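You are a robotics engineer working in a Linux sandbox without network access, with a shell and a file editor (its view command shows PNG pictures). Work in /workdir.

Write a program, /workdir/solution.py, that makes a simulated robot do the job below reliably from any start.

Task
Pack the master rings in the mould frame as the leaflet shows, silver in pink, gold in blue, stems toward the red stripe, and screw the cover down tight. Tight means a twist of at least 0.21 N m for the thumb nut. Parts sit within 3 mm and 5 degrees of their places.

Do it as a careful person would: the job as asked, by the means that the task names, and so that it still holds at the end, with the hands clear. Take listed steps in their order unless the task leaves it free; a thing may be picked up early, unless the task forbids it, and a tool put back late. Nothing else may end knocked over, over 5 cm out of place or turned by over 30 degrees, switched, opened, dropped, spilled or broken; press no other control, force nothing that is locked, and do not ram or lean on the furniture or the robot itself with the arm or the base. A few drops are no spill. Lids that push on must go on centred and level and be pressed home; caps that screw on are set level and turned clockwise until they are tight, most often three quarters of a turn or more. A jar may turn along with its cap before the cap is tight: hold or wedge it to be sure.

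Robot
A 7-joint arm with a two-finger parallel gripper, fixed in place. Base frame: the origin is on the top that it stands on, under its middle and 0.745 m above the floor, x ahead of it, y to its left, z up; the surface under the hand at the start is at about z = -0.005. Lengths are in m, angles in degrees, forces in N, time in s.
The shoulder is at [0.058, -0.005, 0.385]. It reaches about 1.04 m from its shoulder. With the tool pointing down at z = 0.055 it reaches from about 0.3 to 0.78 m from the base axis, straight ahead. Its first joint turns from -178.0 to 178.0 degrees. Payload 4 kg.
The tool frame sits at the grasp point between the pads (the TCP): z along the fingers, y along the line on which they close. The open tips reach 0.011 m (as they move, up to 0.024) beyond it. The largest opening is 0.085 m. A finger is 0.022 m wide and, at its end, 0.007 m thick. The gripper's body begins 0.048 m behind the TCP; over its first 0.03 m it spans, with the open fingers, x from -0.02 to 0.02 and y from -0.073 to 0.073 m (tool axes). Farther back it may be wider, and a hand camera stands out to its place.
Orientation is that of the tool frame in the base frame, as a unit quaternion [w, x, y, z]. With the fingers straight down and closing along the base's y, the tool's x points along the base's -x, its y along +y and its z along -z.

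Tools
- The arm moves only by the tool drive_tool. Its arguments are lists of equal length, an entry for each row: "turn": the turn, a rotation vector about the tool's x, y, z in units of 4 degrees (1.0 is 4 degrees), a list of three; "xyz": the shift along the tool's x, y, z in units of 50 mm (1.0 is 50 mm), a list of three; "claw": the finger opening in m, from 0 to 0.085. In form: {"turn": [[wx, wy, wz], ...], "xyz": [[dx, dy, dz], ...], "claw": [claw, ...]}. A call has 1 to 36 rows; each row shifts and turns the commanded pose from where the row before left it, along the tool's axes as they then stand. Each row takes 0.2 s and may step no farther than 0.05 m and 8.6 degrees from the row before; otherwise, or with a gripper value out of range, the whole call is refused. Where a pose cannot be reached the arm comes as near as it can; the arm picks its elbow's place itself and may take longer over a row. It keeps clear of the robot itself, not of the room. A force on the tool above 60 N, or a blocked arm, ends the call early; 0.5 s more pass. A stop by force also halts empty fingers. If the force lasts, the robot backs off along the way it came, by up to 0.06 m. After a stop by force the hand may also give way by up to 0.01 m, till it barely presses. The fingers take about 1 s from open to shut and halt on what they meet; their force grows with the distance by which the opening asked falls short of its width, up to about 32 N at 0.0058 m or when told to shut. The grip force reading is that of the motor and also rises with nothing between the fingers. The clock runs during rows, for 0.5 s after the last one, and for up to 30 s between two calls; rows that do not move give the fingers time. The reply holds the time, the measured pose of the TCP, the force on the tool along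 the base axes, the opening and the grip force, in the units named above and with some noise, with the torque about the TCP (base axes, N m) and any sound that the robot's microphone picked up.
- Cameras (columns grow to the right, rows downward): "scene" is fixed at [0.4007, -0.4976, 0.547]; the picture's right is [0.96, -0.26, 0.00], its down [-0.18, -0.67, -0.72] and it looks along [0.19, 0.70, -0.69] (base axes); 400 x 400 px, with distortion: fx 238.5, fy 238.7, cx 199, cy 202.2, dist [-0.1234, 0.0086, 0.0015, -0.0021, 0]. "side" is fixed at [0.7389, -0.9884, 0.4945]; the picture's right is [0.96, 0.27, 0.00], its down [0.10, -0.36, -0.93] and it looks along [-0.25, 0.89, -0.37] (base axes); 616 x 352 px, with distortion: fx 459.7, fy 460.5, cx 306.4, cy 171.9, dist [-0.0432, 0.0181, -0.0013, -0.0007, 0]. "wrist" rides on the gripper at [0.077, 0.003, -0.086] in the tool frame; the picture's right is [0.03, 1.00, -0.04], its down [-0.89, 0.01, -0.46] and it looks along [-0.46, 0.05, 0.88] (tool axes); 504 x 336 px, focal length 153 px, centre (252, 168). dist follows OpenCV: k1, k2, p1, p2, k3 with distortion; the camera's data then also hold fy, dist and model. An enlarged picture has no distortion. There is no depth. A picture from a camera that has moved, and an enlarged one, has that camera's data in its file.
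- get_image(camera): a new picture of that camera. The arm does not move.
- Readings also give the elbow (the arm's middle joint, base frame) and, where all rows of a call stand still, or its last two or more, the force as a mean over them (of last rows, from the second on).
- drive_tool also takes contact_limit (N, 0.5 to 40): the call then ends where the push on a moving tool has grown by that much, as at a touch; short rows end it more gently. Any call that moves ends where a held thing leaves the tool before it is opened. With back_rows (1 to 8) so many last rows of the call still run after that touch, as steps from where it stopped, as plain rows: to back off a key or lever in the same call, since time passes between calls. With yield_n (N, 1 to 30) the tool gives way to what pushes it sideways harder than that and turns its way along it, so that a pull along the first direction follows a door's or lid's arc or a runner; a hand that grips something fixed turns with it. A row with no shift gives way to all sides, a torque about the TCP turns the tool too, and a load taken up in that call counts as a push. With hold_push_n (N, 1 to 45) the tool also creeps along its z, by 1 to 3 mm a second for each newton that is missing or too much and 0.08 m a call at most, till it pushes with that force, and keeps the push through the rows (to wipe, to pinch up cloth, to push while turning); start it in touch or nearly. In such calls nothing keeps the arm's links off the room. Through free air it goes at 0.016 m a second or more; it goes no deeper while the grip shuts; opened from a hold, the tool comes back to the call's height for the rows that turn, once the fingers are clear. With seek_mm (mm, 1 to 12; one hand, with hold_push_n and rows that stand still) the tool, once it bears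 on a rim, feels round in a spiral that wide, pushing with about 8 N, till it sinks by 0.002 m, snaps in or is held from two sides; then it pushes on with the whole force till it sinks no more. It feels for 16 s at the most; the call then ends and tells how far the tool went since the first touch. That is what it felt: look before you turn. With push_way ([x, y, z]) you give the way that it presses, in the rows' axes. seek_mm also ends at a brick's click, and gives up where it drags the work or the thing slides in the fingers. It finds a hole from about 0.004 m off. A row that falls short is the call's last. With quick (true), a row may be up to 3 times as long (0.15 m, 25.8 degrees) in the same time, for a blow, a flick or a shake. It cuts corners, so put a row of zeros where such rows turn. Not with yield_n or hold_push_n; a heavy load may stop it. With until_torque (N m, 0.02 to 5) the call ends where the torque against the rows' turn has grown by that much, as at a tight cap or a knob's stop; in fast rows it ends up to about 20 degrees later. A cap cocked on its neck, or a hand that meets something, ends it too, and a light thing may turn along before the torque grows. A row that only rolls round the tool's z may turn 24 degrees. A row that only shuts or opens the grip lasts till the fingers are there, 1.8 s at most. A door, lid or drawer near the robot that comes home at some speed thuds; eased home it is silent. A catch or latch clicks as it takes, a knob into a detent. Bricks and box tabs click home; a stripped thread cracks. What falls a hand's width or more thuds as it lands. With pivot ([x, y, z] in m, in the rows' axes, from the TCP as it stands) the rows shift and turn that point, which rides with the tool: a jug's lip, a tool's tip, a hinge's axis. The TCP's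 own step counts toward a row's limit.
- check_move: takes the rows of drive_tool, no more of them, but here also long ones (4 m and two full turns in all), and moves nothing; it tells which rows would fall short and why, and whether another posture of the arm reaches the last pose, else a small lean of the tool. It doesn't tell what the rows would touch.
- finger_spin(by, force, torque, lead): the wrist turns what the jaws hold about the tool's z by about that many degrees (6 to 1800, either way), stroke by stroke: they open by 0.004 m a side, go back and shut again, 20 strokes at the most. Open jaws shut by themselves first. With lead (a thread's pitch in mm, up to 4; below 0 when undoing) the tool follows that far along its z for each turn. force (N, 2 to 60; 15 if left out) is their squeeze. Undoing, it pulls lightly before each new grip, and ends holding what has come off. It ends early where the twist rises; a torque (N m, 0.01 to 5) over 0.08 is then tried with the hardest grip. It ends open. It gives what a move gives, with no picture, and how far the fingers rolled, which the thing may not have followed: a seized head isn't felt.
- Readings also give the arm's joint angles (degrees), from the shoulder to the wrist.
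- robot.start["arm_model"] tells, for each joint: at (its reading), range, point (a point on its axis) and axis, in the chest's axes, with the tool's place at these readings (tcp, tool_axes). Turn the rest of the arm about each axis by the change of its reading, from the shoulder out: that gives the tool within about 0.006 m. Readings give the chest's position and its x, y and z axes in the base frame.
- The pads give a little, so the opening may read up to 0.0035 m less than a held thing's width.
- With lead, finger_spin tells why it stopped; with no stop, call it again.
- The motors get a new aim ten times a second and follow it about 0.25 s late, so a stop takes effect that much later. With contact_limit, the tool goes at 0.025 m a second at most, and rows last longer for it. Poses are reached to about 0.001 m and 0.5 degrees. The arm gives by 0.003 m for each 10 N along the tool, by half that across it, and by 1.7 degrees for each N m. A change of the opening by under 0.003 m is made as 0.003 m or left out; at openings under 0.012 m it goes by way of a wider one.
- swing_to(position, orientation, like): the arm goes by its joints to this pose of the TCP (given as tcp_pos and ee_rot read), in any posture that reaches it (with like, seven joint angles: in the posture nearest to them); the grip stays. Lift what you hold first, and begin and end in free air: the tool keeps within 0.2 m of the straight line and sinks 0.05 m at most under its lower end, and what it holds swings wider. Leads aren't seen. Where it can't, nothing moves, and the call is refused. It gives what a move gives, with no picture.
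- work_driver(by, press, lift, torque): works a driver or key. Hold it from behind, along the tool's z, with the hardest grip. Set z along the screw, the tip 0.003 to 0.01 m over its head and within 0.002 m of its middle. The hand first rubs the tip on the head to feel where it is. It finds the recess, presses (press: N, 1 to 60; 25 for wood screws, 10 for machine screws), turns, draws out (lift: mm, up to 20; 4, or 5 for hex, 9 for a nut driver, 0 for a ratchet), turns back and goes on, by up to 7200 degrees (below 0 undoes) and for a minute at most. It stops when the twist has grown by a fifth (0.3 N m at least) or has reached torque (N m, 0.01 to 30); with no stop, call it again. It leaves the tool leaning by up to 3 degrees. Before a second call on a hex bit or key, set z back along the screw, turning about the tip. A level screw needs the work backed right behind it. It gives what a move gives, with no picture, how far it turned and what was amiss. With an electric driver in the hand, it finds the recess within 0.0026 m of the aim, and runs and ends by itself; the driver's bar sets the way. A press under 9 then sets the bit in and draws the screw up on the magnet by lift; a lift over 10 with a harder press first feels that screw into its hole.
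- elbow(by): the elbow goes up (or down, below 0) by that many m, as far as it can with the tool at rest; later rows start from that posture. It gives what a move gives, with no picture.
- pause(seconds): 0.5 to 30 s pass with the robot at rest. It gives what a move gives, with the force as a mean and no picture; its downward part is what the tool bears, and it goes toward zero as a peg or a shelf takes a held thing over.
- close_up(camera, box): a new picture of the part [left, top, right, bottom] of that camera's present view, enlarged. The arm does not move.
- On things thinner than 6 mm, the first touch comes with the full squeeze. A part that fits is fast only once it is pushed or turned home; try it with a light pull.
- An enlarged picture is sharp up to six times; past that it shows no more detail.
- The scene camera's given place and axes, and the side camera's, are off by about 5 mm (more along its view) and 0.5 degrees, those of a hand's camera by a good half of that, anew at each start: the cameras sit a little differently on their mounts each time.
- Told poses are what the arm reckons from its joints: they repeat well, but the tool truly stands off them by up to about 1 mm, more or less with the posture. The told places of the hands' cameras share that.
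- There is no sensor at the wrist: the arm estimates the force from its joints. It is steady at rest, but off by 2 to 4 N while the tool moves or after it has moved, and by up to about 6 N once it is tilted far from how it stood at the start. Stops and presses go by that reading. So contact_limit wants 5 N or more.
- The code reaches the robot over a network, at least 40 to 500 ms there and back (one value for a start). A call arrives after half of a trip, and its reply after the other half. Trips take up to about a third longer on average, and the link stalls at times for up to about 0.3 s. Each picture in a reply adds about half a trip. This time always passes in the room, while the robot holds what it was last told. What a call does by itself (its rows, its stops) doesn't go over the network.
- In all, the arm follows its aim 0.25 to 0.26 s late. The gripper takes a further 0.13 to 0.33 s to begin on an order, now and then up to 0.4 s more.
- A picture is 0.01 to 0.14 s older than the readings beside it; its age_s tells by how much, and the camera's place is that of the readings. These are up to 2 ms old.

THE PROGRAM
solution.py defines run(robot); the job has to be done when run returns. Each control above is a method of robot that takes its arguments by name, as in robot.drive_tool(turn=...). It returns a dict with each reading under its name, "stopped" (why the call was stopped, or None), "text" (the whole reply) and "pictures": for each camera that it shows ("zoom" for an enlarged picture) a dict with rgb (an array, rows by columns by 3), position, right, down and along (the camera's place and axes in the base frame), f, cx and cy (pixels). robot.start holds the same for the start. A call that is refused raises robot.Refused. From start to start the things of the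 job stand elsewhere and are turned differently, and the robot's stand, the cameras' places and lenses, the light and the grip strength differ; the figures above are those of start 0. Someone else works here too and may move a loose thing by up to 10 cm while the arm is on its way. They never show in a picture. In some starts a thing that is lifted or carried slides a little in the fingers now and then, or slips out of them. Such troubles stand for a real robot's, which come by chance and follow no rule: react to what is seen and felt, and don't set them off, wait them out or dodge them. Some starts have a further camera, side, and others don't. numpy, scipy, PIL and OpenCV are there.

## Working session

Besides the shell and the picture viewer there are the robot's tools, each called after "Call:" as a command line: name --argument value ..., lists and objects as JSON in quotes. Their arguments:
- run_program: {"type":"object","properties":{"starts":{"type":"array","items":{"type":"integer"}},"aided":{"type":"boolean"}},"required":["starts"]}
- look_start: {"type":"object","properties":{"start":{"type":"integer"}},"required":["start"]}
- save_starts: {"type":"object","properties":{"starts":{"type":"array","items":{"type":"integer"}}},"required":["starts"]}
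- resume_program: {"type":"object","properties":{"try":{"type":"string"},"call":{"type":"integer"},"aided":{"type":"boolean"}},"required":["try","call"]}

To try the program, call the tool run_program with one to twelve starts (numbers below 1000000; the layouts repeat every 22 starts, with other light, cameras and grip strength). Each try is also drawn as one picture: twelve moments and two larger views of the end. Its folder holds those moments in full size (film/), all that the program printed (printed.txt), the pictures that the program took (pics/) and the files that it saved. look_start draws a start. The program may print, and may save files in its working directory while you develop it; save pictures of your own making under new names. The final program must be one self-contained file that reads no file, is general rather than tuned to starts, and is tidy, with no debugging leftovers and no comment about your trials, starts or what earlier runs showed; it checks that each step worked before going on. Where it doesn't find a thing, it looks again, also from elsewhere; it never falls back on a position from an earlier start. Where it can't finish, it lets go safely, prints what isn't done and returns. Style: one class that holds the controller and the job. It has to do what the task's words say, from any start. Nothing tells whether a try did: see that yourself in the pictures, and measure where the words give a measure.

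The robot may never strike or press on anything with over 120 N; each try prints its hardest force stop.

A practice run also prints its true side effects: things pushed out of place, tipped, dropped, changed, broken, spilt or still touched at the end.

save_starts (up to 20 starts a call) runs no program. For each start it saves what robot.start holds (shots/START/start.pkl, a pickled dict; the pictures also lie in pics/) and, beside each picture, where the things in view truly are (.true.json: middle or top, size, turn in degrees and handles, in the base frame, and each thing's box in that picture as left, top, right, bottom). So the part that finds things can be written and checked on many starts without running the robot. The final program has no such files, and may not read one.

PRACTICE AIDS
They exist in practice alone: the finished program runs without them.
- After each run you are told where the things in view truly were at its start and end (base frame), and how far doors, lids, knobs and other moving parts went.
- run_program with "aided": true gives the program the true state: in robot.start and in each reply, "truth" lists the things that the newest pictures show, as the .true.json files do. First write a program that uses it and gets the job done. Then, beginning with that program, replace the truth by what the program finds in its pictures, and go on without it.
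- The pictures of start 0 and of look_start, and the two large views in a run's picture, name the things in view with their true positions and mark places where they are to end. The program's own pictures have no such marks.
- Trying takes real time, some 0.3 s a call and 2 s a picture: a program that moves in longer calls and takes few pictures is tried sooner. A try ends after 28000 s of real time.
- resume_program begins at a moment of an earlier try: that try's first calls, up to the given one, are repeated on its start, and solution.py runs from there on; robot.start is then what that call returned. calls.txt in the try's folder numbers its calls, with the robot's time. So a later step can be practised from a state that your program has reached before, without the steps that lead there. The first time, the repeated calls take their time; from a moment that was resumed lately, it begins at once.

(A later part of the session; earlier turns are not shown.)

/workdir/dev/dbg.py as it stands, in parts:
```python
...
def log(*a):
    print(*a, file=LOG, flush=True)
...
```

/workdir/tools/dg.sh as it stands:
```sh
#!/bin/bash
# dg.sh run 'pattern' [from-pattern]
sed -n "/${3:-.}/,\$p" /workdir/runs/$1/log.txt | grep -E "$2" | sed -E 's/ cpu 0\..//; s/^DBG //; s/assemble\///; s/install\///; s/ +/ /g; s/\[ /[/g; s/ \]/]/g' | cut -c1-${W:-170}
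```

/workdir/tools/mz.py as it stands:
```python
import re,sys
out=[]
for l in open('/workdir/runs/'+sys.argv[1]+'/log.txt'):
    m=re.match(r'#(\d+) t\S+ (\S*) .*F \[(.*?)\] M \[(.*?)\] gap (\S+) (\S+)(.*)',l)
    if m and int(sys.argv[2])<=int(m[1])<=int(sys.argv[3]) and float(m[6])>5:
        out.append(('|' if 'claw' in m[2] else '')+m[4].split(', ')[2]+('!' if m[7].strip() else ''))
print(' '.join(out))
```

Call:
run_program --starts '[44,45,46,47,48,49,50,51,52,53,54,55]' --aided true

```text
start 44: the program did not end by itself; ended at 127 s after 117 calls; force stops 0; side effects: none; picture: runs/021_start44/film.png
truly, at the start (base frame, m): mould clamp base middle [0.333, -0.129, 0.021], turned 57.0 degrees; double mould frame middle [0.199, 0.033, 0.004], turned -42.0 degrees; cover plate middle [0.525, -0.29, 0.007], turned 144.0 degrees; guide pin middle [0.578, -0.128, 0.017], turned 161.0 degrees; rubber bed middle [0.401, 0.32, 0.0], turned 49.0 degrees; master ring middle [0.486, 0.031, 0.019], turned -97.0 degrees; rubber pad middle [0.367, 0.132, 0.01], turned -42.0 degrees; guide pin middle [0.591, -0.163, 0.017], turned 65.0 degrees; rubber bed middle [0.262, 0.193, 0.0], turned -40.0 degrees; master ring middle [0.486, 0.091, 0.019], turned -91.0 degrees; rubber pad middle [0.862, -0.219, 0.01], turned -15.0 degrees; thumb nut middle [0.531, -0.06, 0.002], turned 24.0 degrees; thumb nut middle [0.715, -0.237, 0.002], turned 33.0 degrees; pin block middle [0.6, -0.185, 0.002], turned -69.0 degrees
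truly, at the end (base frame, m): mould clamp base middle [0.333, -0.129, 0.021], turned 57.0 degrees; double mould frame middle [0.199, 0.033, 0.004], turned -42.0 degrees; cover plate middle [0.525, -0.29, 0.007], turned 144.0 degrees; guide pin middle [0.578, -0.128, 0.017], turned 161.0 degrees; rubber bed middle [0.401, 0.32, 0.0], turned 49.0 degrees; master ring middle [0.486, 0.031, 0.019], turned -97.0 degrees; rubber pad middle [0.367, 0.132, 0.01], turned -42.0 degrees; guide pin middle [0.591, -0.163, 0.017], turned 65.0 degrees; rubber bed middle [0.262, 0.193, 0.0], turned -40.0 degrees; master ring middle [0.486, 0.091, 0.019], turned -91.0 degrees; rubber pad middle [0.862, -0.219, 0.01], turned -15.0 degrees; thumb nut middle [0.531, -0.06, 0.002], turned 24.0 degrees; thumb nut middle [0.715, -0.237, 0.002], turned 33.0 degrees; talc jar middle [0.349, 0.477, 0.043], turned 0.0 degrees

start 45: the program ran to its end; ended at 4181 s after 2074 calls; force stops 0; side effects: none; picture: runs/021_start45/film.png
truly, at the start (base frame, m): mould clamp base middle [0.338, -0.101, 0.02], turned -139.0 degrees; double mould frame middle [0.372, -0.375, 0.001], turned 63.0 degrees; cover plate middle [0.227, 0.071, 0.005], turned 135.0 degrees; guide pin middle [0.463, -0.169, 0.016], turned 96.0 degrees; rubber bed middle [0.28, 0.302, -0.002], turned 48.0 degrees; master ring middle [0.444, 0.034, 0.014], turned -70.0 degrees; rubber pad middle [0.333, 0.227, 0.007], turned -74.0 degrees; guide pin middle [0.487, -0.201, 0.016], turned -113.0 degrees; rubber bed middle [0.423, 0.124, -0.002], turned 141.0 degrees; master ring middle [0.463, -0.022, 0.014], turned -71.0 degrees; rubber pad middle [0.693, -0.317, 0.007], turned -76.0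 degrees; thumb nut middle [0.588, -0.031, -0.001], turned 69.0 degrees; thumb nut middle [0.668, -0.114, -0.001], turned -35.0 degrees; leaflet middle [0.602, 0.178, 0.12], turned -46.0 degrees; ring rest middle [0.467, 0.012, 0.003], turned -71.0 degrees; pin block middle [0.502, -0.221, 0.0], turned -53.0 degrees
truly, at the end (base frame, m): mould clamp base middle [0.338, -0.101, 0.02], turned -140.0 degrees; double mould frame middle [0.339, -0.101, 0.015], turned 40.0 degrees; cover plate middle [0.338, -0.101, 0.038], turned 40.0 degrees; guide pin middle [0.363, -0.13, 0.018], turned 70.0 degrees; rubber bed middle [0.364, -0.08, 0.012], turned -140.0 degrees; master ring middle [0.362, -0.078, 0.014], turned -139.0 degrees; rubber pad middle [0.363, -0.079, 0.021], turned -140.0 degrees; guide pin middle [0.314, -0.072, 0.018], turned 105.0 degrees; rubber bed middle [0.315, -0.122, 0.012], turned -140.0 degrees; master ring middle [0.314, -0.12, 0.014], turned -140.0 degrees; rubber pad middle [0.314, -0.121, 0.021], turned 40.0 degrees; thumb nut middle [0.279, -0.151, 0.037], turned -59.0 degrees; thumb nut middle [0.668, -0.114, -0.001], turned -35.0 degrees; pin block middle [0.502, -0.22, 0.0], turned -53.0 degrees; ring rest middle [0.467, 0.011, 0.003], turned -71.0 degrees; wooden block middle [0.333, 0.227, -0.002], turned -74.0 degrees
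Stopped: the nut is not where it was. Not in place: nut, nut.
real 6840 cpu 272

start 46: the program did not end by itself; ended at 101 s after 117 calls; force stops 0; side effects: none; picture: runs/021_start46/film.png
truly, at the start (base frame, m): mould clamp base middle [0.433, -0.257, 0.023], turned 93.0 degrees; double mould frame middle [0.26, -0.105, 0.005], turned -36.0 degrees; cover plate middle [0.643, -0.426, 0.009], turned -60.0 degrees; guide pin middle [0.646, -0.184, 0.019], turned 63.0 degrees; rubber bed middle [0.447, 0.251, 0.001], turned -14.0 degrees; master ring middle [0.572, -0.06, 0.018], turned -61.0 degrees; rubber pad middle [0.381, 0.134, 0.012], turned -40.0 degrees; guide pin middle [0.672, -0.212, 0.019], turned 136.0 degrees; rubber bed middle [0.531, -0.144, 0.001], turned 19.0 degrees; master ring middle [0.543, -0.006, 0.018], turned -79.0 degrees; rubber pad middle [0.87, -0.272, 0.012], turned -55.0 degrees; thumb nut middle [0.543, -0.332, 0.003], turned -109.0 degrees; thumb nut middle [0.884, -0.215, 0.003], turned -78.0 degrees; wooden block middle [0.381, 0.134, 0.002], turned -40.0 degrees; leaflet middle [0.697, 0.068, 0.134], turned -39.0 degrees; ring rest middle [0.57, -0.027, 0.007], turned -61.0 degrees
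truly, at the end (base frame, m): mould clamp base middle [0.433, -0.257, 0.023], turned 93.0 degrees; double mould frame middle [0.26, -0.105, 0.005], turned -36.0 degrees; cover plate middle [0.643, -0.426, 0.009], turned -60.0 degrees; guide pin middle [0.646, -0.184, 0.019], turned 63.0 degrees; rubber bed middle [0.447, 0.251, 0.001], turned -14.0 degrees; master ring middle [0.572, -0.06, 0.018], turned -61.0 degrees; rubber pad middle [0.381, 0.134, 0.012], turned -40.0 degrees; guide pin middle [0.672, -0.212, 0.019], turned 136.0 degrees; rubber bed middle [0.531, -0.144, 0.001], turned 19.0 degrees; master ring middle [0.543, -0.006, 0.018], turned -79.0 degrees; rubber pad middle [0.87, -0.272, 0.012], turned -55.0 degrees; thumb nut middle [0.543, -0.332, 0.003], turned -109.0 degrees; thumb nut middle [0.884, -0.215, 0.003], turned -78.0 degrees; talc jar middle [0.354, 0.421, 0.044], turned 4.0 degrees; shellac jar middle [0.179, 0.622, 0.044], turned -51.0 degrees

start 47: the program did not end by itself; ended at 96 s after 116 calls; force stops 0; side effects: none; picture: runs/021_start47/film.png
truly, at the start (base frame, m): mould clamp base middle [0.351, 0.073, 0.025], turned -127.0 degrees; double mould frame middle [0.483, 0.301, 0.007], turned -130.0 degrees; cover plate middle [0.122, -0.146, 0.011], turned 28.0 degrees; guide pin middle [0.385, -0.161, 0.021], turned 63.0 degrees; rubber bed middle [0.718, 0.256, 0.003], turned 107.0 degrees; master ring middle [0.482, -0.023, 0.019], turned -151.0 degrees; rubber pad middle [0.745, 0.14, 0.013], turned -105.0 degrees; guide pin middle [0.357, -0.187, 0.021], turned -40.0 degrees; rubber bed middle [0.285, 0.244, 0.003], turned 159.0 degrees; master ring middle [0.534, 0.003, 0.019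], turned -154.0 degrees; rubber pad middle [0.217, -0.255, 0.013], turned -135.0 degrees; thumb nut middle [0.431, -0.117, 0.005], turned 47.0 degrees; thumb nut middle [0.242, -0.324, 0.005], turned -16.0 degrees
truly, at the end (base frame, m): mould clamp base middle [0.351, 0.073, 0.025], turned -127.0 degrees; double mould frame middle [0.483, 0.301, 0.007], turned -130.0 degrees; cover plate middle [0.122, -0.146, 0.011], turned 28.0 degrees; guide pin middle [0.385, -0.161, 0.021], turned 63.0 degrees; rubber bed middle [0.718, 0.256, 0.003], turned 107.0 degrees; master ring middle [0.482, -0.023, 0.019], turned -151.0 degrees; rubber pad middle [0.745, 0.14, 0.013], turned -105.0 degrees; guide pin middle [0.357, -0.187, 0.021], turned -40.0 degrees; rubber bed middle [0.285, 0.244, 0.003], turned 159.0 degrees; master ring middle [0.534, 0.003, 0.019], turned -154.0 degrees; rubber pad middle [0.217, -0.255, 0.013], turned -135.0 degrees; thumb nut middle [0.431, -0.117, 0.005], turned 47.0 degrees; thumb nut middle [0.242, -0.324, 0.005], turned -16.0 degrees

start 48: the program did not end by itself; ended at 120 s after 116 calls; force stops 0; side effects: none; picture: runs/021_start48/film.png
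truly, at the start (base frame, m): mould clamp base middle [0.55, -0.106, 0.024], turned -49.0 degrees; double mould frame middle [0.294, -0.008, 0.006], turned 6.0 degrees; cover plate middle [0.729, -0.334, 0.01], turned 67.0 degrees; guide pin middle [0.751, -0.142, 0.02], turned -136.0 degrees; rubber bed middle [0.314, 0.258, 0.003], turned 112.0 degrees; master ring middle [0.571, 0.03, 0.019], turned -45.0 degrees; rubber pad middle [0.354, 0.165, 0.012], turned -75.0 degrees; guide pin middle [0.784, -0.16, 0.02], turned -65.0 degrees; rubber bed middle [0.401, -0.163, 0.003], turned -170.0 degrees; master ring middle [0.533, 0.063, 0.019], turned -23.0 degrees; rubber pad middle [0.945, -0.243, 0.012], turned -66.0 degrees; thumb nut middle [0.749, -0.096, 0.004], turned -47.0 degrees; thumb nut middle [0.567, -0.296, 0.004], turned -93.0 degrees; talc jar middle [0.402, 0.401, 0.048], turned -58.0 degrees; leaflet middle [0.735, 0.137, 0.14], turned -42.0 degrees; wooden block middle [0.354, 0.165, 0.003], turned -75.0 degrees
truly, at the end (base frame, m): mould clamp base middle [0.55, -0.106, 0.024], turned -49.0 degrees; double mould frame middle [0.294, -0.008, 0.006], turned 6.0 degrees; cover plate middle [0.729, -0.334, 0.01], turned 67.0 degrees; guide pin middle [0.751, -0.142, 0.02], turned -136.0 degrees; rubber bed middle [0.314, 0.258, 0.003], turned 112.0 degrees; master ring middle [0.571, 0.03, 0.019], turned -45.0 degrees; rubber pad middle [0.354, 0.165, 0.012], turned -75.0 degrees; guide pin middle [0.784, -0.16, 0.02], turned -65.0 degrees; rubber bed middle [0.401, -0.163, 0.003], turned -170.0 degrees; master ring middle [0.533, 0.063, 0.019], turned -23.0 degrees; rubber pad middle [0.945, -0.243, 0.012], turned -66.0 degrees; thumb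 nut middle [0.749, -0.096, 0.004], turned -47.0 degrees; thumb nut middle [0.567, -0.296, 0.004], turned -93.0 degrees; talc jar middle [0.402, 0.401, 0.048], turned -58.0 degrees

start 49: the program ran to its end; ended at 4085 s after 2431 calls; force stops 0; side effects: none; picture: runs/021_start49/film.png
truly, at the start (base frame, m): mould clamp base middle [0.334, -0.14, 0.024], turned -156.0 degrees; double mould frame middle [0.503, -0.396, 0.007], turned 78.0 degrees; cover plate middle [0.222, 0.093, 0.01], turned 111.0 degrees; guide pin middle [0.542, -0.203, 0.02], turned -129.0 degrees; rubber bed middle [0.148, 0.298, 0.003], turned -154.0 degrees; master ring middle [0.408, 0.024, 0.02], turned -27.0 degrees; rubber pad middle [0.365, 0.217, 0.012], turned -81.0 degrees; guide pin middle [0.561, -0.235, 0.02], turned 63.0 degrees; rubber bed middle [0.307, 0.301, 0.003], turned 133.0 degrees; master ring middle [0.457, -0.001, 0.02], turned -37.0 degrees; rubber pad middle [0.721, -0.375, 0.012], turned -67.0 degrees; thumb nut middle [0.63, -0.439, 0.005], turned -180.0 degrees; thumb nut middle [0.739, -0.228, 0.005], turned -82.0 degrees; pin block middle [0.573, -0.255, 0.005], turned -60.0 degrees; ring rest middle [0.44, 0.024, 0.009], turned -27.0 degrees; wooden block middle [0.721, -0.375, 0.003], turned -67.0 degrees
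truly, at the end (base frame, m): mould clamp base middle [0.334, -0.139, 0.024], turned -157.0 degrees; double mould frame middle [0.334, -0.139, 0.02], turned 23.0 degrees; cover plate middle [0.334, -0.139, 0.041], turned 23.0 degrees; guide pin middle [0.348, -0.172, 0.022], turned -165.0 degrees; rubber bed middle [0.362, -0.127, 0.016], turned -157.0 degrees; master ring middle [0.361, -0.124, 0.019], turned -157.0 degrees; rubber pad middle [0.362, -0.127, 0.025], turned -157.0 degrees; guide pin middle [0.32, -0.106, 0.022], turned 41.0 degrees; rubber bed middle [0.306, -0.151, 0.016], turned -157.0 degrees; master ring middle [0.306, -0.149, 0.019], turned -156.0 degrees; rubber pad middle [0.306, -0.151, 0.025], turned 23.0 degrees; thumb nut middle [0.63, -0.439, 0.005], turned -180.0 degrees; thumb nut middle [0.267, -0.168, 0.04], turned -14.0 degrees; ring rest middle [0.44, 0.024, 0.009], turned -27.0 degrees; pin block middle [0.573, -0.255, 0.005], turned -60.0 degrees; wooden block middle [0.365, 0.217, 0.003], turned -81.0 degrees
Stopped: row 1 steps farther than a row can; nothing moved. Not in place: nut, nut.
real 7650 cpu 226

start 50: the program ran to its end; ended at 1292 s after 795 calls; force stops 0; side effects: mould bed0 on the floor; picture: runs/021_start50/film.png
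truly, at the start (base frame, m): mould clamp base middle [0.39, -0.104, 0.024], turned -152.0 degrees; double mould frame middle [0.293, 0.023, 0.006], turned -140.0 degrees; cover plate middle [0.536, -0.342, 0.01], turned -118.0 degrees; guide pin middle [0.504, 0.047, 0.02], turned 137.0 degrees; rubber bed middle [0.47, 0.434, 0.003], turned -102.0 degrees; master ring middle [0.59, -0.184, 0.019], turned 153.0 degrees; rubber pad middle [0.297, 0.218, 0.013], turned -50.0 degrees; guide pin middle [0.477, 0.073, 0.02], turned 47.0 degrees; rubber bed middle [0.3, 0.402, 0.003], turned -163.0 degrees; master ring middle [0.647, -0.213, 0.019], turned 153.0 degrees; rubber pad middle [0.777, -0.126, 0.013], turned -21.0 degrees; thumb nut middle [0.837, -0.217, 0.004], turned -86.0 degrees; thumb nut middle [0.774, -0.071, 0.004], turned 70.0 degrees; leaflet middle [0.639, 0.17, 0.133], turned -49.0 degrees; pin block middle [0.461, 0.089, 0.005], turned 136.0 degrees; ring rest middle [0.612, -0.211, 0.009], turned 153.0 degrees
truly, at the end (base frame, m): mould clamp base middle [0.39, -0.104, 0.024], turned -152.0 degrees; double mould frame middle [0.389, -0.104, 0.019], turned 28.0 degrees; cover plate middle [0.536, -0.342, 0.01], turned -118.0 degrees; guide pin middle [0.373, -0.073, 0.022], turned 28.0 degrees; rubber bed middle [-0.117, -1.242, -0.737], turned 53.0 degrees; master ring middle [0.59, -0.184, 0.019], turned 153.0 degrees; rubber pad middle [0.297, 0.218, 0.013], turned -50.0 degrees; guide pin middle [0.407, -0.136, 0.022], turned -62.0 degrees; rubber bed middle [0.3, 0.402, 0.003], turned -163.0 degrees; master ring middle [0.647, -0.213, 0.019], turned 153.0 degrees; rubber pad middle [0.777, -0.126, 0.013], turned -21.0 degrees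; thumb nut middle [0.837, -0.217, 0.004], turned -86.0 degrees; thumb nut middle [0.774, -0.071, 0.004], turned 70.0 degrees
Stopped: the bed slipped out of the fingers. Not in place: pink bed, blue bed, silver ring, gold ring, pink pad, blue pad, cover, nut, nut.
real 1828 cpu 232

start 51: the program ran to its end; ended at 1292 s after 720 calls; force stops 0; side effects: none; picture: runs/021_start51/film.png
truly, at the start (base frame, m): mould clamp base middle [0.427, 0.146, 0.02], turned -100.0 degrees; double mould frame middle [0.239, 0.135, 0.003], turned 1.0 degrees; cover plate middle [0.656, 0.11, 0.006], turned -19.0 degrees; guide pin middle [0.601, 0.242, 0.016], turned 153.0 degrees; rubber bed middle [0.034, 0.448, -0.001], turned 88.0 degrees; master ring middle [0.417, 0.374, 0.017], turned 5.0 degrees; rubber pad middle [0.062, 0.302, 0.009], turned -3.0 degrees; guide pin middle [0.639, 0.248, 0.016], turned 175.0 degrees; rubber bed middle [0.134, 0.393, -0.001], turned -95.0 degrees; master ring middle [0.355, 0.371, 0.017], turned -4.0 degrees; rubber pad middle [0.729, 0.42, 0.009], turned 10.0 degrees; thumb nut middle [0.816, 0.234, 0.001], turned 92.0 degrees; thumb nut middle [0.536, 0.334, 0.001], turned -88.0 degrees; pin block middle [0.662, 0.252, 0.001], turned 9.0 degrees; ring rest middle [0.386, 0.386, 0.006], turned 5.0 degrees; leaflet middle [0.429, 0.536, 0.133], turned 4.0 degrees
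truly, at the end (base frame, m): mould clamp base middle [0.427, 0.146, 0.02], turned -100.0 degrees; double mould frame middle [0.294, 0.198, 0.009], turned 45.0 degrees; cover plate middle [0.656, 0.11, 0.006], turned -19.0 degrees; guide pin middle [0.392, 0.153, 0.018], turned 173.0 degrees; rubber bed middle [0.034, 0.448, -0.001], turned 88.0 degrees; master ring middle [0.417, 0.374, 0.017], turned 5.0 degrees; rubber pad middle [0.062, 0.302, 0.009], turned -3.0 degrees; guide pin middle [0.462, 0.14, 0.018], turned -165.0 degrees; rubber bed middle [0.134, 0.393, -0.001], turned -95.0 degrees; master ring middle [0.355, 0.371, 0.017], turned -4.0 degrees; rubber pad middle [0.729, 0.42, 0.009], turned 10.0 degrees; thumb nut middle [0.816, 0.234, 0.001], turned 92.0 degrees; thumb nut middle [0.536, 0.334, 0.001], turned -88.0 degrees; ring rest middle [0.386, 0.386, 0.006], turned 5.0 degrees; wooden block middle [0.062, 0.302, 0.0], turned -3.0 degrees; leaflet middle [0.429, 0.536, 0.133], turned 4.0 degrees
Stopped: the frame is not where it was. Not in place: frame, pink bed, blue bed, silver ring, gold ring, pink pad, blue pad, cover, nut, nut.
real 1572 cpu 181

start 52: the program did not end by itself; ended at 408 s after 238 calls; force stops 0; side effects: none; picture: runs/021_start52/film.png
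truly, at the start (base frame, m): mould clamp base middle [0.481, 0.182, 0.021], turned -17.0 degrees; double mould frame middle [0.219, 0.084, 0.004], turned 47.0 degrees; cover plate middle [0.748, 0.125, 0.007], turned 73.0 degrees; guide pin middle [0.339, 0.318, 0.017], turned -120.0 degrees; rubber bed middle [0.068, 0.272, 0.0], turned -131.0 degrees; master ring middle [0.606, 0.255, 0.019], turned 6.0 degrees; rubber pad middle [0.216, 0.25, 0.009], turned -11.0 degrees; guide pin middle [0.376, 0.319, 0.017], turned -94.0 degrees; rubber bed middle [0.01, 0.363, 0.0], turned -104.0 degrees; master ring middle [0.671, 0.262, 0.019], turned 9.0 degrees; rubber pad middle [0.858, 0.353, 0.009], turned 24.0 degrees; thumb nut middle [0.742, 0.279, 0.002], turned -68.0 degrees; thumb nut middle [0.5, 0.062, 0.002], turned -154.0 degrees; ring rest middle [0.637, 0.273, 0.007], turned 6.0 degrees; pin block middle [0.4, 0.319, 0.002], turned 1.0 degrees; leaflet middle [0.376, 0.481, 0.128], turned 8.0 degrees
truly, at the end (base frame, m): mould clamp base middle [0.481, 0.182, 0.021], turned -17.0 degrees; double mould frame middle [0.219, 0.084, 0.004], turned 47.0 degrees; cover plate middle [0.748, 0.125, 0.007], turned 73.0 degrees; guide pin middle [0.339, 0.318, 0.017], turned -120.0 degrees; rubber bed middle [0.068, 0.272, 0.0], turned -131.0 degrees; master ring middle [0.606, 0.255, 0.019], turned 6.0 degrees; rubber pad middle [0.216, 0.25, 0.009], turned -11.0 degrees; guide pin middle [0.376, 0.319, 0.017], turned -94.0 degrees; rubber bed middle [0.01, 0.363, 0.0], turned -104.0 degrees; master ring middle [0.671, 0.262, 0.019], turned 9.0 degrees; rubber pad middle [0.858, 0.353, 0.009], turned 24.0 degrees; thumb nut middle [0.742, 0.279, 0.002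], turned -68.0 degrees; thumb nut middle [0.5, 0.062, 0.002], turned -154.0 degrees; wooden block middle [0.858, 0.353, 0.0], turned 24.0 degrees; ring rest middle [0.637, 0.273, 0.007], turned 6.0 degrees; scrap tray middle [1.026, 0.146, 0.007], turned 24.0 degrees

start 53: the program ran to its end; ended at 1184 s after 607 calls; force stops 0; side effects: none; picture: runs/021_start53/film.png
truly, at the start (base frame, m): mould clamp base middle [0.325, 0.03, 0.022], turned -38.0 degrees; double mould frame middle [0.226, 0.25, 0.005], turned -12.0 degrees; cover plate middle [0.295, -0.161, 0.009], turned -46.0 degrees; guide pin middle [0.432, -0.072, 0.019], turned 51.0 degrees; rubber bed middle [0.324, 0.498, 0.002], turned -166.0 degrees; master ring middle [0.406, 0.096, 0.02], turned -52.0 degrees; rubber pad middle [0.014, 0.313, 0.01], turned -27.0 degrees; guide pin middle [0.448, -0.106, 0.019], turned 26.0 degrees; rubber bed middle [0.174, -0.069, 0.002], turned 48.0 degrees; master ring middle [0.37, 0.151, 0.02], turned -57.0 degrees; rubber pad middle [0.646, -0.112, 0.01], turned -39.0 degrees; thumb nut middle [0.579, -0.035, 0.003], turned -21.0 degrees; thumb nut middle [0.589, -0.209, 0.003], turned -45.0 degrees; pin block middle [0.458, -0.128, 0.004], turned -66.0 degrees; wooden block middle [0.646, -0.112, 0.002], turned -39.0 degrees; scrap tray middle [0.624, -0.363, 0.008], turned -31.0 degrees
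truly, at the end (base frame, m): mould clamp base middle [0.325, 0.03, 0.022], turned -38.0 degrees; double mould frame middle [0.325, 0.03, 0.018], turned -38.0 degrees; cover plate middle [0.295, -0.161, 0.009], turned -46.0 degrees; guide pin middle [0.347, 0.058, 0.021], turned 58.0 degrees; rubber bed middle [0.301, 0.049, 0.015], turned -38.0 degrees; master ring middle [0.406, 0.096, 0.02], turned -52.0 degrees; rubber pad middle [0.014, 0.313, 0.01], turned -27.0 degrees; guide pin middle [0.303, 0.002, 0.021], turned 19.0 degrees; rubber bed middle [0.174, -0.069, 0.002], turned 48.0 degrees; master ring middle [0.37, 0.151, 0.02], turned -57.0 degrees; rubber pad middle [0.646, -0.112, 0.01], turned -39.0 degrees; thumb nut middle [0.579, -0.035, 0.003], turned -21.0 degrees; thumb nut middle [0.589, -0.209, 0.003], turned -45.0 degrees; ring rest middle [0.399, 0.132, 0.009], turned -57.0 degrees; leaflet middle [0.548, 0.24, 0.123], turned -46.0 degrees; wooden block middle [0.014, 0.313, 0.002], turned -27.0 degrees
Stopped: the mould is out of reach. Not in place: pink bed, blue bed, silver ring, gold ring, pink pad, blue pad, cover, nut, nut.
real 1558 cpu 194

start 54: the program ran to its end; ended at 60 s after 66 calls; force stops 0; side effects: none; picture: runs/021_start54/film.png
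truly, at the start (base frame, m): mould clamp base middle [0.517, -0.132, 0.019], turned -45.0 degrees; double mould frame middle [0.668, -0.314, 0.002], turned 146.0 degrees; cover plate middle [0.38, 0.037, 0.006], turned 139.0 degrees; guide pin middle [0.622, -0.025, 0.015], turned 161.0 degrees; rubber bed middle [0.269, -0.11, -0.001], turned -83.0 degrees; master ring middle [0.762, -0.263, 0.016], turned 131.0 degrees; rubber pad middle [0.311, 0.16, 0.008], turned -65.0 degrees; guide pin middle [0.593, -0.002, 0.015], turned 48.0 degrees; rubber bed middle [0.483, 0.272, -0.001], turned -100.0 degrees; master ring middle [0.724, -0.219, 0.016], turned 132.0 degrees; rubber pad middle [0.893, -0.27, 0.008], turned -66.0 degrees; thumb nut middle [0.772, -0.206, 0.0], turned -146.0 degrees; thumb nut middle [0.648, -0.165, 0.0], turned 155.0 degrees; pin block middle [0.575, 0.012, 0.0], turned 141.0 degrees; leaflet middle [0.714, 0.087, 0.135], turned -42.0 degrees; ring rest middle [0.733, -0.249, 0.005], turned 132.0 degrees
truly, at the end (base frame, m): mould clamp base middle [0.517, -0.132, 0.019], turned -45.0 degrees; double mould frame middle [0.668, -0.314, 0.002], turned 146.0 degrees; cover plate middle [0.38, 0.037, 0.006], turned 139.0 degrees; guide pin middle [0.622, -0.025, 0.015], turned 161.0 degrees; rubber bed middle [0.269, -0.11, -0.001], turned -83.0 degrees; master ring middle [0.762, -0.263, 0.016], turned 131.0 degrees; rubber pad middle [0.311, 0.16, 0.008], turned -65.0 degrees; guide pin middle [0.593, -0.002, 0.015], turned 48.0 degrees; rubber bed middle [0.483, 0.272, -0.001], turned -100.0 degrees; master ring middle [0.724, -0.219, 0.016], turned 132.0 degrees; rubber pad middle [0.893, -0.27, 0.008], turned -66.0 degrees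; thumb nut middle [0.772, -0.206, 0.0], turned -146.0 degrees; thumb nut middle [0.648, -0.165, 0.0], turned 155.0 degrees
FAILED TypeError("unsupported operand type(s) for -: 'NoneType' and 'float'")
real 48 cpu 1

start 55: the program ran to its end; ended at 1090 s after 698 calls; force stops 0; side effects: none; picture: runs/021_start55/film.png
truly, at the start (base frame, m): mould clamp base middle [0.491, 0.157, 0.022], turned -17.0 degrees; double mould frame middle [0.263, 0.15, 0.004], turned -6.0 degrees; cover plate middle [0.523, -0.019, 0.008], turned -25.0 degrees; guide pin middle [0.649, 0.252, 0.018], turned -174.0 degrees; rubber bed middle [0.14, 0.451, 0.001], turned -124.0 degrees; master ring middle [0.429, 0.286, 0.017], turned -5.0 degrees; rubber pad middle [0.202, 0.267, 0.011], turned 19.0 degrees; guide pin middle [0.684, 0.263, 0.018], turned -42.0 degrees; rubber bed middle [0.024, 0.366, 0.001], turned -174.0 degrees; master ring middle [0.488, 0.272, 0.017], turned -12.0 degrees; rubber pad middle [0.735, 0.135, 0.011], turned 12.0 degrees; thumb nut middle [0.481, 0.355, 0.003], turned -177.0 degrees; thumb nut middle [0.712, 0.263, 0.018], turned -162.0 degrees; ring rest middle [0.461, 0.293, 0.007], turned -12.0 degrees; leaflet middle [0.478, 0.48, 0.125], turned -2.0 degrees; wooden block middle [0.202, 0.267, 0.002], turned 19.0 degrees
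truly, at the end (base frame, m): mould clamp base middle [0.491, 0.157, 0.022], turned -17.0 degrees; double mould frame middle [0.263, 0.15, 0.004], turned -6.0 degrees; cover plate middle [0.523, -0.019, 0.008], turned -25.0 degrees; guide pin middle [0.649, 0.252, 0.018], turned -174.0 degrees; rubber bed middle [0.14, 0.451, 0.001], turned -124.0 degrees; master ring middle [0.429, 0.286, 0.017], turned -5.0 degrees; rubber pad middle [0.202, 0.267, 0.011], turned 19.0 degrees; guide pin middle [0.684, 0.263, 0.018], turned -42.0 degrees; rubber bed middle [0.024, 0.366, 0.001], turned -174.0 degrees; master ring middle [0.488, 0.272, 0.017], turned -12.0 degrees; rubber pad middle [0.735, 0.135, 0.011], turned 12.0 degrees; thumb nut middle [0.481, 0.355, 0.003], turned -177.0 degrees; thumb nut middle [0.712, 0.263, 0.018], turned -162.0 degrees; wooden block middle [0.202, 0.267, 0.002], turned 19.0 degrees; talc jar middle [0.051, 0.545, 0.044], turned 23.0 degrees; ring rest middle [0.461, 0.293, 0.007], turned -12.0 degrees
Stopped: not found: block, pin. Not in place: pin, pin, frame, pink bed, blue bed, silver ring, gold ring, pink pad, blue pad, cover, nut, nut.
real 1509 cpu 177
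```

```bash
cd /workdir; for s in 44 46 52; do ls runs/021_start$s; cat runs/021_start$s/printed.txt; tail -1 runs/021_start$s/log.txt | cut -c1-100; done; tail -12 runs/021_start54/log.txt | cut -c1-200; cat /sys/fs/cgroup/memory.max /sys/fs/cgroup/memory.events /sys/fs/cgroup/memory.peak 2>/dev/null; free -m; nproc
```

```text
calls.txt
film
film.png
log.txt
pics
printed.txt
solution.py
#117 shot 56 assemble/take_stock/search/survey/sweep/look
calls.txt
film
film.png
log.txt
pics
printed.txt
solution.py
#117 shot 56 assemble/take_stock/search/survey/sweep/look
calls.txt
film
film.png
log.txt
pics
printed.txt
solution.py
DBG measure pad [858.2 353.9  10.8] 23.9 True TRUE [-0.5 -0.7  1.3] yaw 0.1 tilt 0/0 cpu 0.0
                     ~~~~~~~~~~^^^^^^^^^^^^^^^^^^^^^^^^^^^^^^^^^^^^^^^^^^
  File "solution.py", line 894, in sweep
    self.lookout(heading, *((0.48, 0.56), (0.45, 0.53))[index % 2], tilt, roll)
    ~~~~~~~~~~~~^^^^^^^^^^^^^^^^^^^^^^^^^^^^^^^^^^^^^^^^^^^^^^^^^^^^^^^^^^^^^^^
  File "solution.py", line 885, in lookout
    self.arrive(pose, self.swing(self.posture(pose)))
                      ~~~~~~~~~~^^^^^^^^^^^^^^^^^^^^
  File "solution.py", line 716, in swing
    count = int(np.abs((joints - start) * (1, 1, 1, 1, 0.6, 1, 0.25)).max() / 40) + 1
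                        ~~~~~~~^~~~~~~
TypeError: unsupported operand type(s) for -: 'NoneType' and 'float'

               total        used        free      shared  buff/cache   available
Mem:            3984         359        3474          13         378        3625
Swap:              0           0           0
2
```

```bash
cd /workdir && for s in 45 49 50 51 53 55; do echo "== $s"; W=130 tools/dg.sh 021_start$s 'TROUBLE|find_again [a-z]+ (True|False)|calibrate (True|False)'; done
```

```text
== 45
calibrate True unit 1.0281 table -7.57 corr [-0.25 3.79 1.53] [-0.33 -0.08 0.07] [338.3 -100.7 5.8] -139.5
TROUBLE the bed slipped out of the fingers run/run/place/feel/move/follow/note
find_again base True [338.2 -100.9 5.8] -139.5 cpu 1.2
find_again bed True [314.6 -122.1 17.9] -139.4 cpu 29.1
TROUBLE the nut does not get tight run/run/tighten
find_again base True [338.5 -100.6 5.8] -139.4 cpu 1.8
find_again nut True [279.3 -151.1 44.8] -139.6 cpu 1.7
TROUBLE the nut does not get tight run/run/tighten
find_again base True [338.7 -100.9 5.8] -139.6 cpu 2.2
find_again nut True [279.4 -150.8 44.9] 180.0 cpu 1.5
TROUBLE the nut has moved run/run/fetch/pick/close_in
find_again base True [338.7 -102.7 5.8] 41.0 cpu 2.3
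find_again nut True [279.4 -150.6 46.] 180.0
TROUBLE the nut slipped out of the fingers run/run/fetch/pick/lift/move/follow/note
find_again base True [338.9 -102. 5.8] 40.3 cpu 2.2
find_again nut True [277.2 -152.6 6.7] 179.9 cpu 10.3
TROUBLE the nut is not where it was run/run/fetch/pick/close_in
find_again base True [339.5 -101.4 5.8] 40.1 cpu 3.2
find_again nut True [277.7 -153. 6.1] 179.9 cpu 3.9
TROUBLE the nut is not where it was run/run/fetch/pick/close_in
find_again base True [338.7 -101.8 5.8] 40.2 cpu 3.8
find_again nut True [277.3 -152.4 9.] 179.9 cpu 3.5
TROUBLE the nut is not where it was run/run/fetch/pick/close_in
== 49
calibrate True unit 0.9670 table -1.97 corr [1.42 2.58 1.49] [0.17 -0.02 -0.01] [333.6 -139.1 10.6] -156.4
TROUBLE the bed slipped out of the fingers run/run/place/feel/move/follow/note
find_again base True [333.9 -139.2 10.6] -156.4 cpu 1.9
find_again bed True [305.3 -151.3 24.9] -156.0 cpu 15.2
TROUBLE the nut does not get tight run/run/tighten
find_again base True [334.1 -139.1 10.6] -156.6 cpu 2.0
find_again nut True [267. -168.7 48.] -141.4 cpu 1.9
TROUBLE the nut does not get tight run/run/tighten
find_again base True [334. -139. 10.6] -156.9 cpu 1.7
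find_again nut True [266.7 -168. 47.7] -141.4 cpu 1.5
TROUBLE the nut has moved run/run/fetch/pick/close_in
find_again base True [333.8 -139.5 10.6] -156.8 cpu 2.5
find_again nut True [266.3 -168.2 47.1] 180.0 cpu 1.8
TROUBLE the nut does not get tight run/run/tighten
find_again base True [333.7 -139.2 10.6] -157.1 cpu 1.6
find_again nut True [266.4 -167.7 47.9] 180.0 cpu 1.4
== 50
calibrate True unit 0.9640 table -1.88 corr [0.76 -0.27 5.01] [-0.1 0.02 0.28] [391.5 -104.5 10.7] -151.9
TROUBLE the bed slipped out of the fingers run/run/place/feel/move/follow/note
find_again base True [391.6 -104.1 10.7] -152.0 cpu 1.2
find_again bed False [417.4 -89.9 9.2] -151.8 cpu 46.2
== 51
calibrate True unit 0.9731 table -5.85 corr [3.06 0.86 0.44] [-0.32 -0.2 0.19] [427.1 146. 6.8] -100.2
TROUBLE the frame slipped out of the fingers run/run/place/close_in/face/try_travel/swing/note
find_again base True [427. 146.1 6.8] -100.2 cpu 1.0
find_again frame True [289.5 199.9 19.1] 43.2
TROUBLE the frame slipped out of the fingers run/run/place/close_in/face/try_travel/follow/note
find_again base True [427.1 146. 6.8] -100.2 cpu 1.3
find_again frame True [293.9 197.9 19.8] 44.9 cpu 1.2
TROUBLE the frame is not where it was run/run/fetch/pick/close_in
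find_again base True [427.2 145.6 6.8] -100.2 cpu 1.1
find_again frame True [294.4 197.7 17.5] 45.1
TROUBLE the frame is not where it was run/run/fetch/pick/close_in
find_again base True [427. 145.6 6.8] -100.2 cpu 1.1
find_again frame True [294.3 197.8 17.8] 45.1 cpu 7.5
TROUBLE the frame is not where it was run/run/fetch/pick/close_in
find_again base True [426.9 145.5 6.8] -100.2 cpu 1.0
find_again frame True [294.3 197.6 17.7] 45.1
TROUBLE the frame is not where it was run/run/fetch/pick/close_in
find_again base True [426.9 145.6 6.8] -100.2 cpu 1.1
find_again frame True [294.3 197.6 17.6] 45.1
TROUBLE the frame is not where it was run/run/fetch/pick/close_in
== 53
calibrate True unit 0.9766 table -3.60 corr [-0.91 -1.21 1.22] [-0.14 0.01 -0.22] [325. 29.8 9.1] -37.9
TROUBLE the mould is out of reach run/run/confirm/probe
find_again base True [325. 30.1 9.1] -38.0 cpu 1.6
find_again bed True [300.7 49.9 22.8] -37.9 cpu 1.0
TROUBLE the mould is out of reach run/run/confirm/probe
find_again base True [324.8 29.7 9.1] -37.9 cpu 2.0
find_again bed True [301. 49.2 20.5] -38.0
TROUBLE the fingers do not get round the bed run/run/fetch/pick
find_again base True [324.7 29.9 9.1] -37.9 cpu 2.7
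find_again bed True [301.2 49.4 20.8] -37.9 cpu 1.3
TROUBLE the mould is out of reach run/run/confirm/probe
find_again base True [325. 29.7 9.1] -38.0 cpu 1.3
find_again bed True [300.9 49.3 20.7] -37.9
TROUBLE the mould is out of reach run/run/confirm/probe
find_again base True [325.1 29.7 9.1] -38.0 cpu 1.1
find_again bed True [300.9 49.3 20.9] -37.9
TROUBLE the fingers do not get round the bed run/run/fetch/pick
find_again base True [324.9 30. 9.1] -37.9 cpu 2.7
find_again bed True [300.8 49.3 20.4] -38.0 cpu 1.1
TROUBLE the mould is out of reach run/run/confirm/probe
== 55
calibrate True unit 0.9625 table -4.06 corr [-0.64 0.49 2.92] [0.22 0.09 -0.24] [491.3 157.6 8.5] -16.5
TROUBLE not found: block, pin run/run/take_stock
```

```bash
cd /workdir && cat > tools/ctx.sh <<'E'
#!/bin/bash
# ctx.sh run 'pattern' before after [nth]
n=$(grep -nE "$2" /workdir/runs/$1/log.txt | sed -n "${5:-1}p" | cut -d: -f1)
sed -n "$((n-$3)),$((n+$4))p" /workdir/runs/$1/log.txt | sed -E 's/ cpu [0-9.]+$//; s/(run\/)*assemble\///; s/install\///; s/ +/ /g; s/q \[[^]]*\] //; s/\[ /[/g; s/ \]/]/g; s/^DBG //; s/ M \[[^]]*\]//; s/ \{[^}]*\}//' | cut -c1-${W:-170}
E
chmod +x tools/ctx.sh; tools/ctx.sh 021_start50 'TROUBLE' 32 0 | grep -v "travel\|look"; tools/ctx.sh 021_start45 'TROUBLE' 5 0;  tools/ctx.sh 021_start49 'TROUBLE' 5 0; for s in 45 49 53; do grep -E "place/feel" runs/021_start$s/log.txt | sed -E 's/.*\] q .*F/F/; s/ M \[[^]]*\]//' | cut -c1-110 | sed -n 4,9p; done
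```

```text
measure bed [470.2 435.1 9.2] -101.6 True TRUE [1.2 0. -0.6] yaw -0.4 tilt 0/0
close_in bed [470.3 435.1 9.2] -101.5 TRUE [1.1 -0.1 -0.6] yaw -0.5 tilt 0/0
#414 t742.1 fetch/pick/settle 4 [456.2 437.6 33.8] F [0.5, -0.8, -0.6] gap 55.5 0.1 
#415 t743.7 fetch/pick/settle 4 [455.9 438.1 33.4] F [1.2, -1.0, 0.9] gap 55.5 0.1 
#416 t745.1 fetch/pick/feel 3 [456.7 437.8 26.9] F [1.1, 0.1, 0.7] gap 55.5 0.0 
#417 t746.7 fetch/pick/settle 4 [455.6 437.8 27.7] F [0.6, -1.0, -0.4] gap 55.5 0.1 
#418 t748.3 fetch/pick/settle 4 [456. 437.4 26.9] F [1.3, -1.6, -0.6] gap 55.5 0.0 
#419 t749.9 fetch/pick/settle 4 [455.9 438.5 26.1] F [0.4, -0.6, -0.7] gap 55.5 0.0 
#420 t751.5 fetch/pick/settle 4 [456.8 438. 27.3] F [0.6, -1.5, -1.2] gap 55.5 0.1 
#421 t753.1 fetch/pick/settle 4 [456.2 438. 27.2] F [0.7, -1.3, -0.4] gap 55.5 0.0 
#422 t755.0 fetch/pick/set_claw 2 [456.2 438.2 28.9] F [0.0, -2.2, 2.2] gap 42.0 7.1 
#423 t756.9 fetch/pick/lift 5 [456. 438. 62.2] F [0.2, -1.0, -0.2] gap 41.3 4.2 
check_grip bed 0.84 d [0. -0.5 0.4] [0. -0.2 0.1] TRUE [-0.9 1.9 0.5] yaw -0.4 tilt 0/0
sight frame None r0.015 [390.6 -103.9 28.4] -151.9 [1. nan 1. 1.]
sight frame None r0.015 [390.6 -104.5 28.4] -151.8 [1. nan 1. nan]
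measure frame [390.6 -104. 28.4] -151.8 True TRUE [1.4 -0.8 -0.5] yaw -0.2 tilt 0/0
close_in frame [390.6 -104.5 28.4] -151.8 TRUE [1.2 -1.2 -0.5] yaw -0.2 tilt 0/0
check_grip bed 0.88 d [0.8 -0. 0.3] [-0. -0.3 0.] TRUE [-1.2 1.2 -0.6] yaw 0.1 tilt 0/0
#434 t777.7 place/settle 4 [409.5 -76.8 61.9] F [0.1, -2.1, 0.0] gap 41.3 4.7 
#435 t779.3 place/settle 4 [409.5 -77.3 62.2] F [-0.1, -0.8, -1.3] gap 41.3 4.9 
#436 t780.9 place/settle 4 [409.7 -76.8 61.5] F [0.6, -0.4, -0.6] gap 41.3 4.7 
#437 t783.4 place/feel 13 [409.7 -76.7 51.3] F [1.0, -1.1, 0.3] gap 37.5 9.4 stopped in row 9: the force on the tool changed by as much as was aske
TROUBLE the bed slipped out of the fingers place/feel/move/follow/note
#469 t1030.8 place/settle 4 [323.3 -133.2 56.8] F [-0.4, -1.6, 0.5] gap 44.4 4.3 
#470 t1032.8 place/settle 4 [324.6 -133.1 56.8] F [-0.2, -1.0, -0.8] gap 44.4 4.2 
#471 t1034.8 place/settle 4 [323.7 -132.8 57.4] F [2.3, -2.1, -0.2] gap 44.4 5.3 
#472 t1036.7 place/settle 4 [323.7 -133. 56.9] F [2.2, -2.2, 0.6] gap 44.4 4.2 
#473 t1039.5 place/feel 13 [324.3 -133.3 47.] F [1.6, -2.9, 3.2] gap 41.1 11.8 stopped in row 8: the force on the tool changed by as much as was aske
TROUBLE the bed slipped out of the fingers place/feel/move/follow/note
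#488 t918.2 place/settle 4 [310.7 -164.3 61.4] F [-0.1, -0.8, -1.2] gap 41.4 3.8 
#489 t919.8 place/settle 4 [310.9 -163.9 60.9] F [-0.7, 1.0, -1.2] gap 41.4 3.3 
#490 t921.4 place/settle 4 [311.3 -163.6 61.4] F [0.3, -0.2, -1.2] gap 41.4 3.8 
#491 t923.1 place/settle 4 [311.3 -163.6 61.2] F [0.4, 0.3, -1.0] gap 41.4 3.6 
#492 t925.6 place/feel 13 [311.3 -163.5 51.2] F [-0.4, 1.8, 0.7] gap 37.7 9.6 stopped in row 8: the force on the tool changed by as much as was aske
TROUBLE the bed slipped out of the fingers place/feel/move/follow/note
F [1.1, -2.4, 1.8] gap 44.4 4.5 stopped in row 9: the force on the tool changed by as much as was aske
F [1.6, -2.9, 3.2] gap 41.1 11.8 stopped in row 8: the force on the tool changed by as much as was aske
DBG TROUBLE the bed slipped out of the fingers run/run/assemble/install/place/feel/move/follow/note
F [0.7, -3.9, 0.6] gap 22.8 24.1 stopped in row 5: the force on the tool changed by as much as was aske
F [0.3, -3.6, -0.5] gap 22.8 23.6 stopped in row 5: the force on the tool changed by as much as was aske
F [1.4, -2.2, 0.8] gap 45.6 9.7 stopped in row 6: the force on the tool changed by as much as was aske
F [-0.1, 1.3, 0.4] gap 41.4 5.1 stopped in row 7: the force on the tool changed by as much as was aske
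F [-0.4, 1.8, 0.7] gap 37.7 9.6 stopped in row 8: the force on the tool changed by as much as was aske
DBG TROUBLE the bed slipped out of the fingers run/run/assemble/install/place/feel/move/follow/note
F [-1.1, 1.0, -0.1] gap 21.1 24.7 stopped in row 4: the force on the tool changed by as much as was aske
F [-0.2, 2.0, -1.2] gap 21.1 25.1 stopped in row 5: the force on the tool changed by as much as was aske
F [-0.5, 0.4, 0.5] gap 21.1 24.9 stopped in row 5: the force on the tool changed by as much as was aske
F [1.0, 0.4, 1.8] gap 41.8 4.8 stopped in row 8: the force on the tool changed by as much as was aske
```

```bash
cd /workdir && W=230 tools/ctx.sh 021_start51 'TROUBLE' 9 0; W=230 tools/ctx.sh 021_start51 'TROUBLE' 12 0 2 | grep -v settle;  tools/ctx.sh 021_start51 'TROUBLE' 14 0 3 | grep -v "travel\|look"; grep -c . runs/021_start51/calls.txt; grep -ih "left the\|leaves\|slip" runs/021_start51/calls.txt | head -3 | cut -c1-300; python3 tools/mz.py 021_start45 0 99999 | tr ' ' '\n' | awk '{printf "%s ", $0}' | sed 's/|/\n|/g' | awk 'NF>9' | sed -n 9,16p | cut -c1-120; grep "DBG stroke" runs/021_start45/log.txt | head -24 | awk '{printf "%s/%s/%s ", $5,$6,$8}'
```

```text
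#351 t712.7 fetch/pick/settle 4 [239. 137.5 39.5] F [-0.1, 0.1, -0.9] gap 29.3 0.2 
#352 t714.5 fetch/pick/settle 4 [239.5 136.8 38.8] F [1.0, -0.7, -0.5] gap 29.3 0.1 
#353 t716.7 fetch/pick/feel 6 [239.3 138.6 20.6] F [1.0, -1.0, -0.6] gap 29.3 0.0 
#354 t718.7 fetch/pick/set_claw 2 [239.2 138.1 20.6] F [0.6, -2.4, -1.3] gap 16.8 39.9 
#355 t720.7 fetch/pick/lift 5 [239.4 137.5 56.] F [2.2, -1.3, -8.5] gap 16.8 39.4 
#356 shot 110 place/check_grip/look
check_grip frame 1.00 d [-0.4 0.1 -0.4] [0.2 0.1 0.] TRUE [0.4 0.3 0.] yaw -0.3 tilt 0/0
#357 t723.5 place/close_in/face/try_travel 3 [239.2 137.4 96.5] F [1.0, -1.7, -6.8] gap 16.8 40.1 
#358 t726.9 place/close_in/face/try_travel/swing 0 [293.1 208.5 105.8] F [4.1, -0.8, -0.8] gap 0.0 31.1 the held thing left the tool; the commanded pose is now the measured o
TROUBLE the frame slipped out of the fingers place/close_in/face/try_travel/swing/note
#390 t788.4 fetch/pick/close_in/travel/try_travel 5 [288.8 199.7 62.6] F [2.5, -0.2, -1.5] gap 28.8 0.1 
#391 shot 117 fetch/pick/close_in/sight/look
sight frame None r0.015 [288.5 201.2 18.5] 43.2 [0.65 0.48 0.81 0.81]
measure frame [289.1 200.4 17.4] 43.2 True TRUE [0.4 -0.9 0.6] yaw -0.2 tilt 8/0
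close_in frame [288.8 200.9 17.4] 43.2 TRUE [0.3 -1.5 0.6] yaw -0.2 tilt 8/0
#393 t793.8 fetch/pick/feel 6 [288.4 201.6 26.6] F [2.9, -0.5, 0.7] gap 28.8 0.0 
#394 t795.8 fetch/pick/set_claw 2 [288. 201.3 26.7] F [2.8, 0.0, 1.8] gap 16.8 39.8 
#395 t797.8 fetch/pick/lift 5 [287.6 200.5 62.1] F [1.4, 1.1, -8.6] gap 16.8 39.4 
#396 shot 118 place/check_grip/look
check_grip frame 0.87 d [-0.6 0.1 -0.5] [-0.1 -7.9 -0.] TRUE [0.6 -0. 0.4] yaw -0.1 tilt 8/8
#397 t800.6 place/close_in/face/try_travel 3 [287.6 201. 102.1] F [3.9, -0.4, -0.5] gap 0.0 24.9 stopped in row 3: the held thing left the tool; the commanded pose is 
TROUBLE the frame slipped out of the fingers place/close_in/face/try_travel/follow/note
sight frame None r0.020 [292.8 198.6 21.9] 44.5 [0.63 0.71 0.74 0.72]
measure frame [293.9 197.9 19.8] 44.9 True TRUE [0.1 -0. -1.8] yaw 0.1 tilt 4/0
find_again frame True [293.9 197.9 19.8] 44.9
choose_hold frame yaw 90 tilt 0 direct True
#435 t861.2 fetch/pick/set_claw 2 [246.8 171. 140.2] F [2.3, -0.5, -0.9] gap 28.8 0.2 
sight frame None r0.015 [294.4 197.7 17.7] 45.3 [0.65 0.75 1. 0.76]
sight frame None r0.015 NONE TRUE [-0.1 0.4 0.3] yaw -0.3 tilt 4/0
TROUBLE the frame is not where it was fetch/pick/close_in
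720
|-0.16 -0.2 -0.24 -0.27 -0.26 -0.23 -0.19 -0.16 -0.16 -0.12 -0.16 -0.19 -0.11 -0.12! 
|-0.21 -0.17 -0.1! -0.09 -0.22 -0.13! -0.13 -0.1 -0.16 -0.22 -0.23 -0.22 
|-0.06 -0.13 -0.02 -0.15 -0.15 -0.24 -0.2 -0.11 -0.19 -0.2 -0.16 -0.09 -0.15 -0.08 -0.15! 
|-0.2 -0.17 -0.17! -0.18 -0.23 -0.15! -0.15 -0.21 -0.22 -0.15 -0.17 -0.16 
|-0.14 -0.13 -0.16 -0.19 -0.23 -0.29 -0.29 -0.24 -0.16 -0.19 -0.18 -0.13 -0.11 -0.1 -0.14 -0.18 -0.15! 
|-0.16 -0.06 -0.16! -0.15 -0.22 -0.17! -0.16 -0.23 -0.23 -0.33 -0.33 -0.37 
|-0.25 -0.31 -0.23 -0.38 -0.19 -0.19 -0.23 -0.16 -0.11 -0.15 -0.16 -0.15 -0.01! 
|-0.06 -0.19 -0.2 -0.13 -0.2 -0.21 -0.2 -0.21 -0.28 -0.33 -0.31 -0.18 -0.18 -0.21 -0.18 -0.07! 
False/False/7.11 False/False/6.17 False/False/5.23 False/False/4.29 False/False/3.34 False/False/2.40 False/False/1.46 False/False/0.52 False/True/0.19 True/False/0.07 False/False/0.00 True/False/0.00 False/False/0.00 True/False/0.00 False/False/0.00 True/False/0.00 False/False/0.00 True/False/0.00 False/True/0.00 True/False/0.00 False/True/0.00 True/False/0.00 False/False/0.00 True/False/0.00 
```

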